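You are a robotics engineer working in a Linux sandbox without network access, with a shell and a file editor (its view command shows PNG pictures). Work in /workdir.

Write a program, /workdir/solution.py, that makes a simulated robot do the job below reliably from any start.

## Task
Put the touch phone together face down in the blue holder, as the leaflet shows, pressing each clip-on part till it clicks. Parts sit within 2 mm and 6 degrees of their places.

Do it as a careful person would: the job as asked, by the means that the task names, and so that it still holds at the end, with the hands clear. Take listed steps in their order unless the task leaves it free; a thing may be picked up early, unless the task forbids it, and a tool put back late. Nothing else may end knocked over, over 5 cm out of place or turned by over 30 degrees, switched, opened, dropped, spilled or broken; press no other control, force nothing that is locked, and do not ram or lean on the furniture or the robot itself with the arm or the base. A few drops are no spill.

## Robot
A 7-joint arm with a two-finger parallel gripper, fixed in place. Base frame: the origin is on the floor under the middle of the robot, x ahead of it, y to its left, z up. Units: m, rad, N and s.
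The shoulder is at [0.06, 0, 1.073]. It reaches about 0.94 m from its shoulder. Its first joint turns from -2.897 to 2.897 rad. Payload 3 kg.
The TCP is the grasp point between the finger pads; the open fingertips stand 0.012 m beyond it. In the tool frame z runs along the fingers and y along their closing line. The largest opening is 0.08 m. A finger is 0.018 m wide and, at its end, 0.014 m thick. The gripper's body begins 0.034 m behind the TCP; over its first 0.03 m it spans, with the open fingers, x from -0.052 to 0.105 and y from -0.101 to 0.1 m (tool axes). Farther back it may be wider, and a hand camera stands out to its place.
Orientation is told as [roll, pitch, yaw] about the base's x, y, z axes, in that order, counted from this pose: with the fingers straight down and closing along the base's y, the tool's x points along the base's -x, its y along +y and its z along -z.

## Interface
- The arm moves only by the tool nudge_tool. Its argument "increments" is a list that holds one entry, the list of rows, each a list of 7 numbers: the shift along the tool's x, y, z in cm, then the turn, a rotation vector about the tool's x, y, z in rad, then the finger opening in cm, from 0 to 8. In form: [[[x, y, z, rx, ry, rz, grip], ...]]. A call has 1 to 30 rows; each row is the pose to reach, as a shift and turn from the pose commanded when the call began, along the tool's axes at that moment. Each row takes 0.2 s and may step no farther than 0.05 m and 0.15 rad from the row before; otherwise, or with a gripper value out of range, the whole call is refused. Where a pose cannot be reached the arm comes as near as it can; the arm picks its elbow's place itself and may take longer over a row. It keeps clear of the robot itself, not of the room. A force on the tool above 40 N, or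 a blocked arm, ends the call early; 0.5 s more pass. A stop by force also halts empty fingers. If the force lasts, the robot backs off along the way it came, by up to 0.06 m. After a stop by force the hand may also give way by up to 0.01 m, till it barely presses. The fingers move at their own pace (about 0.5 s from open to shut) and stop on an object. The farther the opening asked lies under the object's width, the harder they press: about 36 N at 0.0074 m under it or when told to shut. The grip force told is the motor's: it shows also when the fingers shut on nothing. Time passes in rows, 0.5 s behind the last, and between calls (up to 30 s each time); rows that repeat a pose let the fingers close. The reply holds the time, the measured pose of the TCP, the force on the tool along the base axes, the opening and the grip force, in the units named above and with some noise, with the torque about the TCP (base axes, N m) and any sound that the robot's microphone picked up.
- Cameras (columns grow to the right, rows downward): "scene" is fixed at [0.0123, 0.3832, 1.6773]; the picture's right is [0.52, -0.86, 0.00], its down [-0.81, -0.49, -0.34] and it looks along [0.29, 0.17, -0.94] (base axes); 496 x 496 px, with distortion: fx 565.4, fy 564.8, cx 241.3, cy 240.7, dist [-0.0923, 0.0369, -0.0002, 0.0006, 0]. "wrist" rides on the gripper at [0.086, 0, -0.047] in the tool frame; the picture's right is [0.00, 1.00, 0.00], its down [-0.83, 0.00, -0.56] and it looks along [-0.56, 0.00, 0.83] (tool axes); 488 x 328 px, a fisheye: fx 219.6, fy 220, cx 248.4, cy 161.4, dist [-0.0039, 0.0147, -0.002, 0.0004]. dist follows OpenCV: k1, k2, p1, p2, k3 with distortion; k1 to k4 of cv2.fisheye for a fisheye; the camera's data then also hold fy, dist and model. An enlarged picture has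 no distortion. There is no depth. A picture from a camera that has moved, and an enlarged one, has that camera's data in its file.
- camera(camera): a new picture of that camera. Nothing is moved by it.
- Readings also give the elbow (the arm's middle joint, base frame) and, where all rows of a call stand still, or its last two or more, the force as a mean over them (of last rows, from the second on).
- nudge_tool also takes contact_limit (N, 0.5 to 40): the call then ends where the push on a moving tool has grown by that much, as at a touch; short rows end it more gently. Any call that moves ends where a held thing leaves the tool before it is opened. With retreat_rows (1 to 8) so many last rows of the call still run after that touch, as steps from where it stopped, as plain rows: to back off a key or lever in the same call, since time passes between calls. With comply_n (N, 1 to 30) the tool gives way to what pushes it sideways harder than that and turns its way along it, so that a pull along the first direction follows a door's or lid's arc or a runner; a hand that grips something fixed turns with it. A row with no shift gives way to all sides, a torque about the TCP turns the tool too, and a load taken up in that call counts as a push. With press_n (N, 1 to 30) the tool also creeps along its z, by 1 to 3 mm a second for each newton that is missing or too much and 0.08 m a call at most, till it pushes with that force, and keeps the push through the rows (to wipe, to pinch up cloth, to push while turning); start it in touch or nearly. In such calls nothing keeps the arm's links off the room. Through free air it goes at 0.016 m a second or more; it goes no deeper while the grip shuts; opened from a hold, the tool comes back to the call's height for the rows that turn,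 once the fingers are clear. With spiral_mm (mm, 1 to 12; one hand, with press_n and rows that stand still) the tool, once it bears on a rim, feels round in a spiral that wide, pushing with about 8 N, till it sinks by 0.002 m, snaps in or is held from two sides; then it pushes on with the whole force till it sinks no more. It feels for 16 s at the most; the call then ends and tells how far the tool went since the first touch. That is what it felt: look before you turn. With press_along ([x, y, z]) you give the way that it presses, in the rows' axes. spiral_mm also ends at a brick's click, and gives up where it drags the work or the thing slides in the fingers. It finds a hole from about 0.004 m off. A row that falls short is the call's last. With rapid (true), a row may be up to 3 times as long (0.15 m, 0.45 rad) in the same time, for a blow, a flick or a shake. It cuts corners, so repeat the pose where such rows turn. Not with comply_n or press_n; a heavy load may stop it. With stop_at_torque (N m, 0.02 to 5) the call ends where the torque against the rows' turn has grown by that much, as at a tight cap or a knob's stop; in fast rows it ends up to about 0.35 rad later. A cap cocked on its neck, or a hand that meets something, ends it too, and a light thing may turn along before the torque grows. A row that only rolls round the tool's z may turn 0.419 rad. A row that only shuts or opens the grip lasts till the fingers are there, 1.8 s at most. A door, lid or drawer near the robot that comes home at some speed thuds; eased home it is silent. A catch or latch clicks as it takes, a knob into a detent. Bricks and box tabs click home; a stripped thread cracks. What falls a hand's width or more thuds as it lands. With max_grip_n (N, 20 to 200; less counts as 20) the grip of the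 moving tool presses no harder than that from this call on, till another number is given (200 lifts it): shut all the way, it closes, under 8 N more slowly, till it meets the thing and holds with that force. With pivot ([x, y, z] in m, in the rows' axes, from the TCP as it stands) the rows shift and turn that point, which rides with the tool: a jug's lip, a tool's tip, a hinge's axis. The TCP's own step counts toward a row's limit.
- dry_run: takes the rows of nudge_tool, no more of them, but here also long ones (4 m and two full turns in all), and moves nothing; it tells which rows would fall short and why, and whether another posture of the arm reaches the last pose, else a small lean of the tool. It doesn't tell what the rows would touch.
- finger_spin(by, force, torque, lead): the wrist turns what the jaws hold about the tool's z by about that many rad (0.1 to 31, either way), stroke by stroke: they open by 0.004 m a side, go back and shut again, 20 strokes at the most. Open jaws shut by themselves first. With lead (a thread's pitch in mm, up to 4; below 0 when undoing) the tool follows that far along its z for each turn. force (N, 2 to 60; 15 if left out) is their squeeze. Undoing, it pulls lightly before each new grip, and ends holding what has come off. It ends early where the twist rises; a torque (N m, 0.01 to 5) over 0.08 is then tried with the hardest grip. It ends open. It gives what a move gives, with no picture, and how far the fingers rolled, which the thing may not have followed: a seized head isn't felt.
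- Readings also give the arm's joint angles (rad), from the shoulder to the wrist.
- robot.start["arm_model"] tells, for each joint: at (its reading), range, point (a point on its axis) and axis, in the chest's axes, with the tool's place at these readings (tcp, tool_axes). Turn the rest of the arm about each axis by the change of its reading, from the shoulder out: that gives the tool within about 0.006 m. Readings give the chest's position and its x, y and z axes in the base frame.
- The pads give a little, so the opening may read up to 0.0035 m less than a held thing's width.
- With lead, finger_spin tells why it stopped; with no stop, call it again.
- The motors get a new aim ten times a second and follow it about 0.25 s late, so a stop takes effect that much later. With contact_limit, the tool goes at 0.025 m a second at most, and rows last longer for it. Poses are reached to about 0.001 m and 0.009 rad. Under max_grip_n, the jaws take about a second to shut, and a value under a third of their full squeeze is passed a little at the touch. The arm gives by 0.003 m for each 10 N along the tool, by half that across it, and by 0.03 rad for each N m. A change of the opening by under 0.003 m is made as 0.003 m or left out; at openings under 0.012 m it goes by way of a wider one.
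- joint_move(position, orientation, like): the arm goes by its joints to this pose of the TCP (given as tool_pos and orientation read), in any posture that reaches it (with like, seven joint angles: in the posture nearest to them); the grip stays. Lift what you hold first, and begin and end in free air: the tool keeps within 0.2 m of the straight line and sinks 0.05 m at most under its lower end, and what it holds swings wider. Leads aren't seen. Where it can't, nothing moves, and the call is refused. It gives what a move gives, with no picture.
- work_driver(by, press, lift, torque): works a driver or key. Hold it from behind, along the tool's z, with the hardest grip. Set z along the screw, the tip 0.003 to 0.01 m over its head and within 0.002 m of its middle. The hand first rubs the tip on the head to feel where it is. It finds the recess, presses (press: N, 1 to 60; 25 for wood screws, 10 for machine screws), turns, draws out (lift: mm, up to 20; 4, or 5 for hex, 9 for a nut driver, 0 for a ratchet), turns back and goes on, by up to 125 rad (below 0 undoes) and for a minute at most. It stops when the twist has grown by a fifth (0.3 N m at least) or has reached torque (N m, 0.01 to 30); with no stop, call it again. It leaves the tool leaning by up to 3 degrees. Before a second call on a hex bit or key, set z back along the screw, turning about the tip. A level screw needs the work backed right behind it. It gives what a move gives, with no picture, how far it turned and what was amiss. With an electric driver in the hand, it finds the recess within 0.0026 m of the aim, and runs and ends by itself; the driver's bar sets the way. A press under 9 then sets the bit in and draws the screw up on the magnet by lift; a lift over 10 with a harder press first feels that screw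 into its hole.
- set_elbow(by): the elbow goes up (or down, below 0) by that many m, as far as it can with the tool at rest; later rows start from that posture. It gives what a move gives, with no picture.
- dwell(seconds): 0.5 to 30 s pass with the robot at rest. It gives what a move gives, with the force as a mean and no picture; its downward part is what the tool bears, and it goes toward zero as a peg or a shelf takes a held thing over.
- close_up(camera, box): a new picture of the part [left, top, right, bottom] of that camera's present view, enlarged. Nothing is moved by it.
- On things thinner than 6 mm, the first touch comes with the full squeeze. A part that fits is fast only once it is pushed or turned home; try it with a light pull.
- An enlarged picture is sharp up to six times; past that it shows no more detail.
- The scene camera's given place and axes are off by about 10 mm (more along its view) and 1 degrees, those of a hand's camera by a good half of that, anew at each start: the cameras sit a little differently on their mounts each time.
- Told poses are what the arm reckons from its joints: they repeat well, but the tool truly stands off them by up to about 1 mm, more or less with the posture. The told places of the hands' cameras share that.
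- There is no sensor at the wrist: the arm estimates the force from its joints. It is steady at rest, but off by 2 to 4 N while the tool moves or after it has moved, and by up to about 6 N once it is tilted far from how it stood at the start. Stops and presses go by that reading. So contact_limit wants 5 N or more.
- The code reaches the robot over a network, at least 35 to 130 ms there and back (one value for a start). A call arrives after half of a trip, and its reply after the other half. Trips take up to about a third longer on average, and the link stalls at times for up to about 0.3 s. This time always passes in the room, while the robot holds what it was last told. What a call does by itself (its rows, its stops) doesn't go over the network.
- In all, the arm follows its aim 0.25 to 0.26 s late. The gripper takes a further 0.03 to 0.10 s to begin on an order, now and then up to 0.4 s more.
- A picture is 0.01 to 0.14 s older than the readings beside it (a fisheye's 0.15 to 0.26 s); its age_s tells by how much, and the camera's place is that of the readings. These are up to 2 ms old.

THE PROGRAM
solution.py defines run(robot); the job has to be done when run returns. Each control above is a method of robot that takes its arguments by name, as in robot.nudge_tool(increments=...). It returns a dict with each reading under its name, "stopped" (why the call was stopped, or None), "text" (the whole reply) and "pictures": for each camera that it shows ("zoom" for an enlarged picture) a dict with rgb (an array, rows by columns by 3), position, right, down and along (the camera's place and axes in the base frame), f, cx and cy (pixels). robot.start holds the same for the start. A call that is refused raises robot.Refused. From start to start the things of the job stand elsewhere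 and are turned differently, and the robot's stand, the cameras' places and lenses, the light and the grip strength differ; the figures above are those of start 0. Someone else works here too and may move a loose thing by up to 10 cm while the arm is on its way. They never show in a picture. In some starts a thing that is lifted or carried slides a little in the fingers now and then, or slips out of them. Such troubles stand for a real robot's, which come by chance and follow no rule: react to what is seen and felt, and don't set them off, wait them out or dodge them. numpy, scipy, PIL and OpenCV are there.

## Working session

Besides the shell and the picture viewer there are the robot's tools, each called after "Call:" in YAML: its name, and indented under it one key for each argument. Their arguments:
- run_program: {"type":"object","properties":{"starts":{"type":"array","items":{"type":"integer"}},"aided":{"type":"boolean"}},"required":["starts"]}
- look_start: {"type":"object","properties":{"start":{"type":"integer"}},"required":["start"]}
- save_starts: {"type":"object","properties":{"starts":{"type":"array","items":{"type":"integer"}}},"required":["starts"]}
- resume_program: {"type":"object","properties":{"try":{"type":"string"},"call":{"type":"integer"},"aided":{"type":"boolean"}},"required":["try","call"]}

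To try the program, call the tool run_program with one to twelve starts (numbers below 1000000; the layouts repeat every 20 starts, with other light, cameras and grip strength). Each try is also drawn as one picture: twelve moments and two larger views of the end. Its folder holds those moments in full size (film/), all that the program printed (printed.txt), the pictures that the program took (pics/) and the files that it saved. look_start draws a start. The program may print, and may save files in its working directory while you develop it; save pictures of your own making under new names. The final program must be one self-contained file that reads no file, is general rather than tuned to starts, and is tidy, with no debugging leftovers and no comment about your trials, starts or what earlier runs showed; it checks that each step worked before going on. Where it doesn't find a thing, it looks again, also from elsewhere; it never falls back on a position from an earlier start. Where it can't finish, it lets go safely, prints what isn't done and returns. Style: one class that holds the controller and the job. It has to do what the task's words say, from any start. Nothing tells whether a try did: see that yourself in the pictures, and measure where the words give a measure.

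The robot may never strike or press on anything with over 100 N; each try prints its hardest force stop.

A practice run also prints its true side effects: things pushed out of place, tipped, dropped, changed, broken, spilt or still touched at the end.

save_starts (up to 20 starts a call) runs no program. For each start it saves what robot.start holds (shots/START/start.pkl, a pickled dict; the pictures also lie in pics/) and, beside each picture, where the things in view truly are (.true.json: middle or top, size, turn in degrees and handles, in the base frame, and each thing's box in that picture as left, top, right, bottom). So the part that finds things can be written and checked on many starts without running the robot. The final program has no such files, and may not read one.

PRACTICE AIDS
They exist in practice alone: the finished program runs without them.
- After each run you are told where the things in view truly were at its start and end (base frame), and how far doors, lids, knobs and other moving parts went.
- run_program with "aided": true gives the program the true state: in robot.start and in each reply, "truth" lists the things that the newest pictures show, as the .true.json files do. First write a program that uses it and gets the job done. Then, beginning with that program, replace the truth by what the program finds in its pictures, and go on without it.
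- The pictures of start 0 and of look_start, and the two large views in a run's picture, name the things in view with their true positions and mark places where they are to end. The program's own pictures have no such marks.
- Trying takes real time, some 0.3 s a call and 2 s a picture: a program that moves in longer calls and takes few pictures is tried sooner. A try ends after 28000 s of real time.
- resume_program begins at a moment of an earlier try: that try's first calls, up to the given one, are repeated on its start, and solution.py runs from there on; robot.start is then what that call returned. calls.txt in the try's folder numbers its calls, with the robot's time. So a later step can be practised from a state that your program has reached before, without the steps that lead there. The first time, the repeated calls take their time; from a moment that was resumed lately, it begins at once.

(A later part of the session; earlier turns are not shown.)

Call:
run_program:
  starts: [5,19,18,14,2,3,4,6,7,8]
  aided: true

```text
start 5: the program ran to its end; ended at 333 s after 203 calls; force stops 0; side effects: tp panel is still touched; picture: runs/012_start5/film.png
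truly, at the start (base frame, m): touch panel middle [0.026, 0.73, 0.76], turned -45.0 degrees; white display module middle [0.086, 0.79, 0.757], turned -45.0 degrees; earpiece middle [0.088, 0.643, 0.757], turned -45.0 degrees; home button middle [0.122, 0.609, 0.757], turned -45.0 degrees; main board middle [0.142, 0.846, 0.757], turned -45.0 degrees; ringer middle [0.12, 0.674, 0.758], turned -45.0 degrees; coin motor middle [0.153, 0.64, 0.758], turned -45.0 degrees; shield can middle [0.156, 0.575, 0.757], turned -45.0 degrees; square camera middle [0.19, 0.541, 0.76], turned -45.0 degrees; inner frame middle [0.278, 0.465, 0.759], turned -43.0 degrees; yellow sim card middle [0.187, 0.606, 0.756], turned -45.0 degrees; memory card middle [0.221, 0.572, 0.756], turned -45.0 degrees; teal battery middle [0.335, 0.527, 0.758], turned -43.0 degrees; rose gold cover middle [0.391, 0.587, 0.759], turned -43.0 degrees; small parts rest middle [0.155, 0.607, 0.748], turned -45.0 degrees; frame rest middle [0.335, 0.527, 0.75], turned -43.0 degrees
truly, at the end (base frame, m): touch panel middle [0.079, 0.784, 0.768], turned -45.0 degrees; white display module middle [0.08, 0.784, 0.767], turned -45.0 degrees; earpiece middle [0.088, 0.643, 0.757], turned -45.0 degrees; home button middle [0.122, 0.609, 0.757], turned -45.0 degrees; main board middle [0.136, 0.841, 0.757], turned -45.0 degrees; ringer middle [0.12, 0.674, 0.758], turned -45.0 degrees; coin motor middle [0.153, 0.64, 0.758], turned -45.0 degrees; shield can middle [0.156, 0.575, 0.757], turned -45.0 degrees; square camera middle [0.19, 0.541, 0.76], turned -45.0 degrees; inner frame middle [0.278, 0.465, 0.759], turned -43.0 degrees; yellow sim card middle [0.187, 0.606, 0.756], turned -45.0 degrees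; memory card middle [0.221, 0.572, 0.756], turned -45.0 degrees; teal battery middle [0.335, 0.527, 0.758], turned -43.0 degrees; rose gold cover middle [0.391, 0.587, 0.759], turned -43.0 degrees; panel rest middle [0.079, 0.784, 0.748], turned -45.0 degrees; small parts rest middle [0.155, 0.607, 0.748], turned -45.0 degrees
brought home")
<run_path>.Trouble: the display module could not be brought home

start 19: the program ran to its end; ended at 800 s after 571 calls; force stops 0; side effects: none; picture: runs/012_start19/film.png
truly, at the start (base frame, m): touch panel middle [0.225, 0.718, 0.76], turned -45.0 degrees; white display module middle [0.284, 0.777, 0.757], turned -45.0 degrees; earpiece middle [0.301, 0.643, 0.757], turned -45.0 degrees; home button middle [0.334, 0.609, 0.757], turned -45.0 degrees; main board middle [0.341, 0.834, 0.757], turned -45.0 degrees; ringer middle [0.332, 0.674, 0.758], turned -45.0 degrees; shield can middle [0.368, 0.575, 0.757], turned -45.0 degrees; square camera middle [0.402, 0.541, 0.76], turned -45.0 degrees; inner frame middle [0.482, 0.452, 0.759], turned -48.0 degrees; yellow sim card middle [0.4, 0.606, 0.756], turned -45.0 degrees; memory card middle [0.433, 0.572, 0.756], turned -45.0 degrees; teal battery middle [0.544, 0.508, 0.758], turned -48.0 degrees; rose gold cover middle [0.605, 0.562, 0.759], turned -48.0 degrees; small parts rest middle [0.367, 0.607, 0.748], turned -45.0 degrees
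truly, at the end (base frame, m): touch panel middle [0.456, 0.697, 0.762], turned -45.0 degrees; inner frame middle [0.456, 0.697, 0.766], turned -45.0 degrees; rose gold cover middle [0.456, 0.697, 0.771], turned -45.0 degrees; small parts rest middle [0.367, 0.607, 0.748], turned -45.0 degrees; panel rest middle [0.285, 0.777, 0.748], turned -45.0 degrees; frame rest middle [0.544, 0.508, 0.75], turned -48.0 degrees; leaflet middle [0.585, 0.826, 0.873], turned -45.0 degrees; green wide plug middle [0.711, 0.415, 0.744], turned -45.0 degrees; green charging lead middle [0.666, 0.334, 0.742]

start 18: the program ran to its end; ended at 838 s after 562 calls; force stops 0; side effects: none; picture: runs/012_start18/film.png
truly, at the start (base frame, m): touch panel middle [0.168, 0.73, 0.76], turned -45.0 degrees; white display module middle [0.227, 0.79, 0.757], turned -45.0 degrees; earpiece middle [0.23, 0.643, 0.757], turned -45.0 degrees; home button middle [0.264, 0.609, 0.757], turned -45.0 degrees; main board middle [0.284, 0.846, 0.757], turned -45.0 degrees; ringer middle [0.261, 0.674, 0.758], turned -45.0 degrees; coin motor middle [0.295, 0.64, 0.758], turned -45.0 degrees; shield can middle [0.298, 0.575, 0.757], turned -45.0 degrees; square camera middle [0.332, 0.541, 0.76], turned -45.0 degrees; inner frame middle [0.42, 0.459, 0.759], turned -43.0 degrees; yellow sim card middle [0.329, 0.606, 0.756], turned -45.0 degrees; memory card middle [0.363, 0.572, 0.756], turned -45.0 degrees; teal battery middle [0.478, 0.52, 0.758], turned -43.0 degrees; rose gold cover middle [0.534, 0.58, 0.759], turned -43.0 degrees; small parts rest middle [0.296, 0.607, 0.748], turned -45.0 degrees
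truly, at the end (base frame, m): touch panel middle [0.386, 0.697, 0.762], turned -45.0 degrees; inner frame middle [0.386, 0.697, 0.766], turned -45.0 degrees; rose gold cover middle [0.386, 0.697, 0.771], turned -45.0 degrees; small parts rest middle [0.296, 0.607, 0.748], turned -45.0 degrees; panel rest middle [0.228, 0.79, 0.748], turned -45.0 degrees; frame rest middle [0.478, 0.521, 0.75], turned -44.0 degrees; leaflet middle [0.515, 0.826, 0.873], turned -45.0 degrees; green wide plug middle [0.64, 0.415, 0.744], turned -45.0 degrees; green charging lead middle [0.595, 0.334, 0.742]

start 14: the program ran to its end; ended at 791 s after 554 calls; force stops 0; side effects: none; picture: runs/012_start14/film.png
truly, at the start (base frame, m): touch panel middle [0.168, 0.73, 0.76], turned -45.0 degrees; white display module middle [0.227, 0.79, 0.757], turned -45.0 degrees; earpiece middle [0.228, 0.627, 0.757], turned -45.0 degrees; home button middle [0.262, 0.594, 0.757], turned -45.0 degrees; main board middle [0.284, 0.846, 0.757], turned -45.0 degrees; ringer middle [0.259, 0.659, 0.758], turned -45.0 degrees; coin motor middle [0.293, 0.625, 0.758], turned -45.0 degrees; shield can middle [0.297, 0.56, 0.757], turned -45.0 degrees; square camera middle [0.331, 0.526, 0.76], turned -45.0 degrees; inner frame middle [0.426, 0.457, 0.759], turned -49.0 degrees; yellow sim card middle [0.328, 0.591, 0.756], turned -45.0 degrees; memory card middle [0.362, 0.557, 0.756], turned -45.0 degrees; teal battery middle [0.49, 0.512, 0.758], turned -49.0 degrees; rose gold cover middle [0.552, 0.565, 0.759], turned -49.0 degrees; green charging lead middle [0.595, 0.334, 0.742]; frame rest middle [0.49, 0.512, 0.75], turned -49.0 degrees
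truly, at the end (base frame, m): touch panel middle [0.386, 0.697, 0.762], turned -45.0 degrees; inner frame middle [0.386, 0.697, 0.766], turned -45.0 degrees; rose gold cover middle [0.386, 0.697, 0.771], turned -45.0 degrees; small parts rest middle [0.295, 0.592, 0.748], turned -45.0 degrees; panel rest middle [0.227, 0.79, 0.748], turned -45.0 degrees; frame rest middle [0.49, 0.512, 0.75], turned -49.0 degrees; leaflet middle [0.515, 0.826, 0.873], turned -45.0 degrees; green wide plug middle [0.64, 0.415, 0.744], turned -45.0 degrees; green charging lead middle [0.595, 0.334, 0.742]

start 2: the program ran to its end; ended at 637 s after 444 calls; force stops 0; side effects: none; picture: runs/012_start2/film.png
truly, at the start (base frame, m): touch panel middle [0.238, 0.66, 0.76], turned -45.0 degrees; white display module middle [0.298, 0.719, 0.757], turned -45.0 degrees; earpiece middle [0.322, 0.561, 0.757], turned -42.0 degrees; home button middle [0.358, 0.529, 0.757], turned -42.0 degrees; main board middle [0.354, 0.776, 0.757], turned -45.0 degrees; ringer middle [0.352, 0.594, 0.758], turned -42.0 degrees; coin motor middle [0.387, 0.562, 0.758], turned -42.0 degrees; shield can middle [0.394, 0.497, 0.757], turned -42.0 degrees; square camera middle [0.43, 0.465, 0.76], turned -42.0 degrees; inner frame middle [0.506, 0.374, 0.759], turned -52.0 degrees; yellow sim card middle [0.423, 0.53, 0.756], turned -42.0 degrees; memory card middle [0.459, 0.498, 0.756], turned -42.0 degrees; teal battery middle [0.573, 0.425, 0.758], turned -52.0 degrees; rose gold cover middle [0.638, 0.475, 0.759], turned -52.0 degrees; green charging lead middle [0.666, 0.263, 0.742]; red charging lead middle [0.744, 0.185, 0.742]
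truly, at the end (base frame, m): touch panel middle [0.456, 0.627, 0.762], turned -45.0 degrees; ringer middle [0.352, 0.594, 0.758], turned -42.0 degrees; square camera middle [0.493, 0.601, 0.767], turned -45.0 degrees; inner frame middle [0.456, 0.627, 0.766], turned -45.0 degrees; yellow sim card middle [0.423, 0.53, 0.756], turned -42.0 degrees; memory card middle [0.459, 0.498, 0.756], turned -42.0 degrees; teal battery middle [0.573, 0.425, 0.758], turned -52.0 degrees; rose gold cover middle [0.638, 0.475, 0.759], turned -52.0 degrees; green wide plug middle [0.711, 0.345, 0.744], turned -45.0 degrees; frame rest middle [0.573, 0.425, 0.75], turned -52.0 degrees; green small plug middle [0.748, 0.308, 0.743], turned -45.0 degrees; green charging lead middle [0.666, 0.263, 0.742]; red customer phone middle [0.887, 0.45, 0.795], turned -45.0 degrees; red wide plug middle [0.789, 0.267, 0.744], turned -45.0 degrees; blue customer phone middle [0.943, 0.373, 0.797], turned -45.0 degrees; small parts rest middle [0.391, 0.529, 0.748], turned -42.0 degrees
he {part.name} was not found")
<run_path>.Trouble: the coin motor was not found

start 3: the program ran to its end; ended at 666 s after 463 calls; force stops 0; side effects: none; picture: runs/012_start3/film.png
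truly, at the start (base frame, m): touch panel middle [0.026, 0.73, 0.76], turned -45.0 degrees; white display module middle [0.086, 0.79, 0.757], turned -45.0 degrees; earpiece middle [0.088, 0.643, 0.757], turned -45.0 degrees; home button middle [0.122, 0.609, 0.757], turned -45.0 degrees; main board middle [0.142, 0.846, 0.757], turned -45.0 degrees; ringer middle [0.12, 0.674, 0.758], turned -45.0 degrees; coin motor middle [0.153, 0.64, 0.758], turned -45.0 degrees; shield can middle [0.156, 0.575, 0.757], turned -45.0 degrees; square camera middle [0.19, 0.541, 0.76], turned -45.0 degrees; inner frame middle [0.278, 0.479, 0.759], turned -45.0 degrees; yellow sim card middle [0.187, 0.606, 0.756], turned -45.0 degrees; memory card middle [0.221, 0.572, 0.756], turned -45.0 degrees; teal battery middle [0.337, 0.538, 0.758], turned -45.0 degrees; rose gold cover middle [0.395, 0.596, 0.759], turned -45.0 degrees
truly, at the end (base frame, m): touch panel middle [0.244, 0.697, 0.762], turned -45.0 degrees; ringer middle [0.213, 0.73, 0.769], turned -46.0 degrees; coin motor middle [0.265, 0.656, 0.769], turned -46.0 degrees; square camera middle [0.281, 0.672, 0.767], turned -45.0 degrees; inner frame middle [0.244, 0.697, 0.766], turned -46.0 degrees; yellow sim card middle [0.178, 0.598, 0.756], turned -51.0 degrees; memory card middle [0.198, 0.552, 0.748], turned -52.0 degrees; teal battery middle [0.337, 0.538, 0.758], turned -45.0 degrees; rose gold cover middle [0.395, 0.596, 0.759], turned -45.0 degrees; small parts rest middle [0.142, 0.603, 0.748], turned -52.0 degrees; frame rest middle [0.337, 0.538, 0.75], turned -45.0 degrees; panel rest middle [0.023, 0.727, 0.748], turned -45.0 degrees; leaflet middle [0.373, 0.826, 0.873], turned -45.0 degrees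; green wide plug middle [0.499, 0.415, 0.744], turned -45.0 degrees; green charging lead middle [0.454, 0.334, 0.742]; green small plug middle [0.536, 0.379, 0.743], turned -45.0 degrees
be brought home")
<run_path>.Trouble: the memory card could not be brought home

start 4: the program ran to its end; ended at 793 s after 549 calls; force stops 0; side effects: none; picture: runs/012_start4/film.png
truly, at the start (base frame, m): touch panel middle [0.168, 0.66, 0.76], turned -45.0 degrees; white display module middle [0.227, 0.719, 0.757], turned -45.0 degrees; earpiece middle [0.23, 0.572, 0.757], turned -45.0 degrees; home button middle [0.264, 0.538, 0.757], turned -45.0 degrees; main board middle [0.284, 0.776, 0.757], turned -45.0 degrees; ringer middle [0.261, 0.603, 0.758], turned -45.0 degrees; coin motor middle [0.295, 0.569, 0.758], turned -45.0 degrees; shield can middle [0.298, 0.504, 0.757], turned -45.0 degrees; square camera middle [0.332, 0.47, 0.76], turned -45.0 degrees; inner frame middle [0.419, 0.408, 0.759], turned -45.0 degrees; yellow sim card middle [0.329, 0.535, 0.756], turned -45.0 degrees; memory card middle [0.363, 0.501, 0.756], turned -45.0 degrees; teal battery middle [0.479, 0.467, 0.758], turned -45.0 degrees; rose gold cover middle [0.537, 0.525, 0.759], turned -45.0 degrees
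truly, at the end (base frame, m): touch panel middle [0.386, 0.627, 0.762], turned -45.0 degrees; ringer middle [0.353, 0.659, 0.769], turned -45.0 degrees; coin motor middle [0.407, 0.587, 0.769], turned -45.0 degrees; square camera middle [0.422, 0.601, 0.767], turned -46.0 degrees; inner frame middle [0.386, 0.627, 0.766], turned -45.0 degrees; yellow sim card middle [0.395, 0.602, 0.769], turned -45.0 degrees; memory card middle [0.413, 0.62, 0.769], turned -45.0 degrees; teal battery middle [0.377, 0.635, 0.769], turned -45.0 degrees; rose gold cover middle [0.537, 0.525, 0.759], turned -45.0 degrees; frame rest middle [0.479, 0.467, 0.75], turned -45.0 degrees; small parts rest middle [0.296, 0.537, 0.748], turned -45.0 degrees; green wide plug middle [0.64, 0.345, 0.744], turned -45.0 degrees; green charging lead middle [0.595, 0.263, 0.742]; panel rest middle [0.208, 0.7, 0.748], turned -45.0 degrees; leaflet middle [0.515, 0.755, 0.873], turned -45.0 degrees; green small plug middle [0.678, 0.308, 0.743], turned -45.0 degrees
 was not found")
<run_path>.Trouble: the stand of the inner frame was not found

start 6: the program ran to its end; ended at 743 s after 503 calls; force stops 2, the hardest at 51 N; side effects: none; picture: runs/012_start6/film.png
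truly, at the start (base frame, m): touch panel middle [0.168, 0.66, 0.76], turned -45.0 degrees; white display module middle [0.227, 0.719, 0.757], turned -45.0 degrees; earpiece middle [0.233, 0.537, 0.757], turned -39.0 degrees; home button middle [0.271, 0.507, 0.757], turned -39.0 degrees; main board middle [0.284, 0.776, 0.757], turned -45.0 degrees; ringer middle [0.261, 0.571, 0.758], turned -39.0 degrees; coin motor middle [0.298, 0.541, 0.758], turned -39.0 degrees; shield can middle [0.308, 0.477, 0.757], turned -39.0 degrees; square camera middle [0.345, 0.447, 0.76], turned -39.0 degrees; inner frame middle [0.427, 0.363, 0.759], turned -44.0 degrees; yellow sim card middle [0.335, 0.511, 0.756], turned -39.0 degrees; memory card middle [0.373, 0.481, 0.756], turned -39.0 degrees; teal battery middle [0.486, 0.423, 0.758], turned -44.0 degrees; rose gold cover middle [0.543, 0.482, 0.759], turned -44.0 degrees; green charging lead middle [0.595, 0.263, 0.742]; frame rest middle [0.486, 0.423, 0.75], turned -44.0 degrees
truly, at the end (base frame, m): touch panel middle [0.385, 0.627, 0.762], turned -45.0 degrees; ringer middle [0.353, 0.659, 0.769], turned -45.0 degrees; coin motor middle [0.407, 0.586, 0.769], turned -28.0 degrees; square camera middle [0.422, 0.601, 0.767], turned -45.0 degrees; inner frame middle [0.385, 0.627, 0.766], turned -45.0 degrees; yellow sim card middle [0.334, 0.51, 0.756], turned -38.0 degrees; memory card middle [0.413, 0.62, 0.769], turned -46.0 degrees; teal battery middle [0.486, 0.423, 0.758], turned -44.0 degrees; rose gold cover middle [0.543, 0.482, 0.759], turned -44.0 degrees; small parts rest middle [0.302, 0.508, 0.748], turned -39.0 degrees; frame rest middle [0.486, 0.423, 0.75], turned -44.0 degrees; panel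 rest middle [0.208, 0.7, 0.748], turned -45.0 degrees; leaflet middle [0.515, 0.755, 0.873], turned -45.0 degrees; green wide plug middle [0.64, 0.345, 0.744], turned -45.0 degrees; green small plug middle [0.678, 0.308, 0.743], turned -45.0 degrees
ot be brought home")
<run_path>.Trouble: the sim card could not be brought home

start 7: the program ran to its end; ended at 22 s after 6 calls; force stops 0; side effects: none; picture: runs/012_start7/film.png
truly, at the start (base frame, m): touch panel middle [0.005, 0.715, 0.76], turned -45.0 degrees; white display module middle [0.064, 0.774, 0.757], turned -45.0 degrees; earpiece middle [0.111, 0.652, 0.757], turned -51.0 degrees; home button middle [0.141, 0.615, 0.757], turned -51.0 degrees; main board middle [0.121, 0.83, 0.757], turned -45.0 degrees; ringer middle [0.145, 0.68, 0.758], turned -51.0 degrees; coin motor middle [0.175, 0.643, 0.758], turned -51.0 degrees; shield can middle [0.171, 0.578, 0.757], turned -51.0 degrees; square camera middle [0.202, 0.541, 0.76], turned -51.0 degrees; inner frame middle [0.291, 0.447, 0.759], turned -42.0 degrees; yellow sim card middle [0.205, 0.606, 0.756], turned -51.0 degrees; memory card middle [0.236, 0.568, 0.756], turned -51.0 degrees; teal battery middle [0.347, 0.51, 0.758], turned -42.0 degrees; rose gold cover middle [0.402, 0.571, 0.759], turned -42.0 degrees
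truly, at the end (base frame, m): touch panel middle [0.005, 0.715, 0.76], turned -45.0 degrees; white display module middle [0.064, 0.774, 0.757], turned -45.0 degrees; earpiece middle [0.111, 0.652, 0.757], turned -51.0 degrees; home button middle [0.141, 0.615, 0.757], turned -51.0 degrees; main board middle [0.121, 0.83, 0.757], turned -45.0 degrees; ringer middle [0.145, 0.68, 0.758], turned -51.0 degrees; coin motor middle [0.175, 0.643, 0.758], turned -51.0 degrees; shield can middle [0.171, 0.578, 0.757], turned -51.0 degrees; square camera middle [0.202, 0.541, 0.76], turned -51.0 degrees; inner frame middle [0.291, 0.447, 0.759], turned -42.0 degrees; yellow sim card middle [0.205, 0.606, 0.756], turned -51.0 degrees; memory card middle [0.236, 0.568, 0.756], turned -51.0 degrees; teal battery middle [0.347, 0.51, 0.758], turned -42.0 degrees; rose gold cover middle [0.402, 0.571, 0.759], turned -42.0 degrees; small parts rest middle [0.173, 0.61, 0.748], turned -51.0 degrees; panel rest middle [0.064, 0.774, 0.748], turned -45.0 degrees
e holder's top was not felt")
<run_path>.Trouble: the holder's top was not felt

start 8: the program ran to its end; ended at 790 s after 524 calls; force stops 0; side effects: none; picture: runs/012_start8/film.png
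truly, at the start (base frame, m): touch panel middle [0.132, 0.695, 0.76], turned -45.0 degrees; white display module middle [0.192, 0.754, 0.757], turned -45.0 degrees; earpiece middle [0.207, 0.607, 0.757], turned -49.0 degrees; home button middle [0.238, 0.57, 0.757], turned -49.0 degrees; main board middle [0.248, 0.811, 0.757], turned -45.0 degrees; ringer middle [0.24, 0.635, 0.758], turned -49.0 degrees; coin motor middle [0.271, 0.599, 0.758], turned -49.0 degrees; shield can middle [0.269, 0.534, 0.757], turned -49.0 degrees; square camera middle [0.3, 0.497, 0.76], turned -49.0 degrees; inner frame middle [0.402, 0.401, 0.759], turned -46.0 degrees; yellow sim card middle [0.303, 0.563, 0.756], turned -49.0 degrees; memory card middle [0.334, 0.526, 0.756], turned -49.0 degrees; teal battery middle [0.462, 0.459, 0.758], turned -46.0 degrees; rose gold cover middle [0.521, 0.517, 0.759], turned -46.0 degrees; small parts rest middle [0.27, 0.566, 0.748], turned -49.0 degrees; frame rest middle [0.462, 0.459, 0.75], turned -46.0 degrees
truly, at the end (base frame, m): touch panel middle [0.35, 0.662, 0.762], turned -45.0 degrees; inner frame middle [0.35, 0.662, 0.766], turned -45.0 degrees; rose gold cover middle [0.35, 0.662, 0.771], turned -45.0 degrees; small parts rest middle [0.27, 0.566, 0.748], turned -49.0 degrees; panel rest middle [0.191, 0.755, 0.748], turned -45.0 degrees; frame rest middle [0.462, 0.46, 0.75], turned -46.0 degrees; leaflet middle [0.479, 0.79, 0.873], turned -45.0 degrees; green wide plug middle [0.605, 0.38, 0.744], turned -45.0 degrees; green charging lead middle [0.56, 0.298, 0.742]
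```

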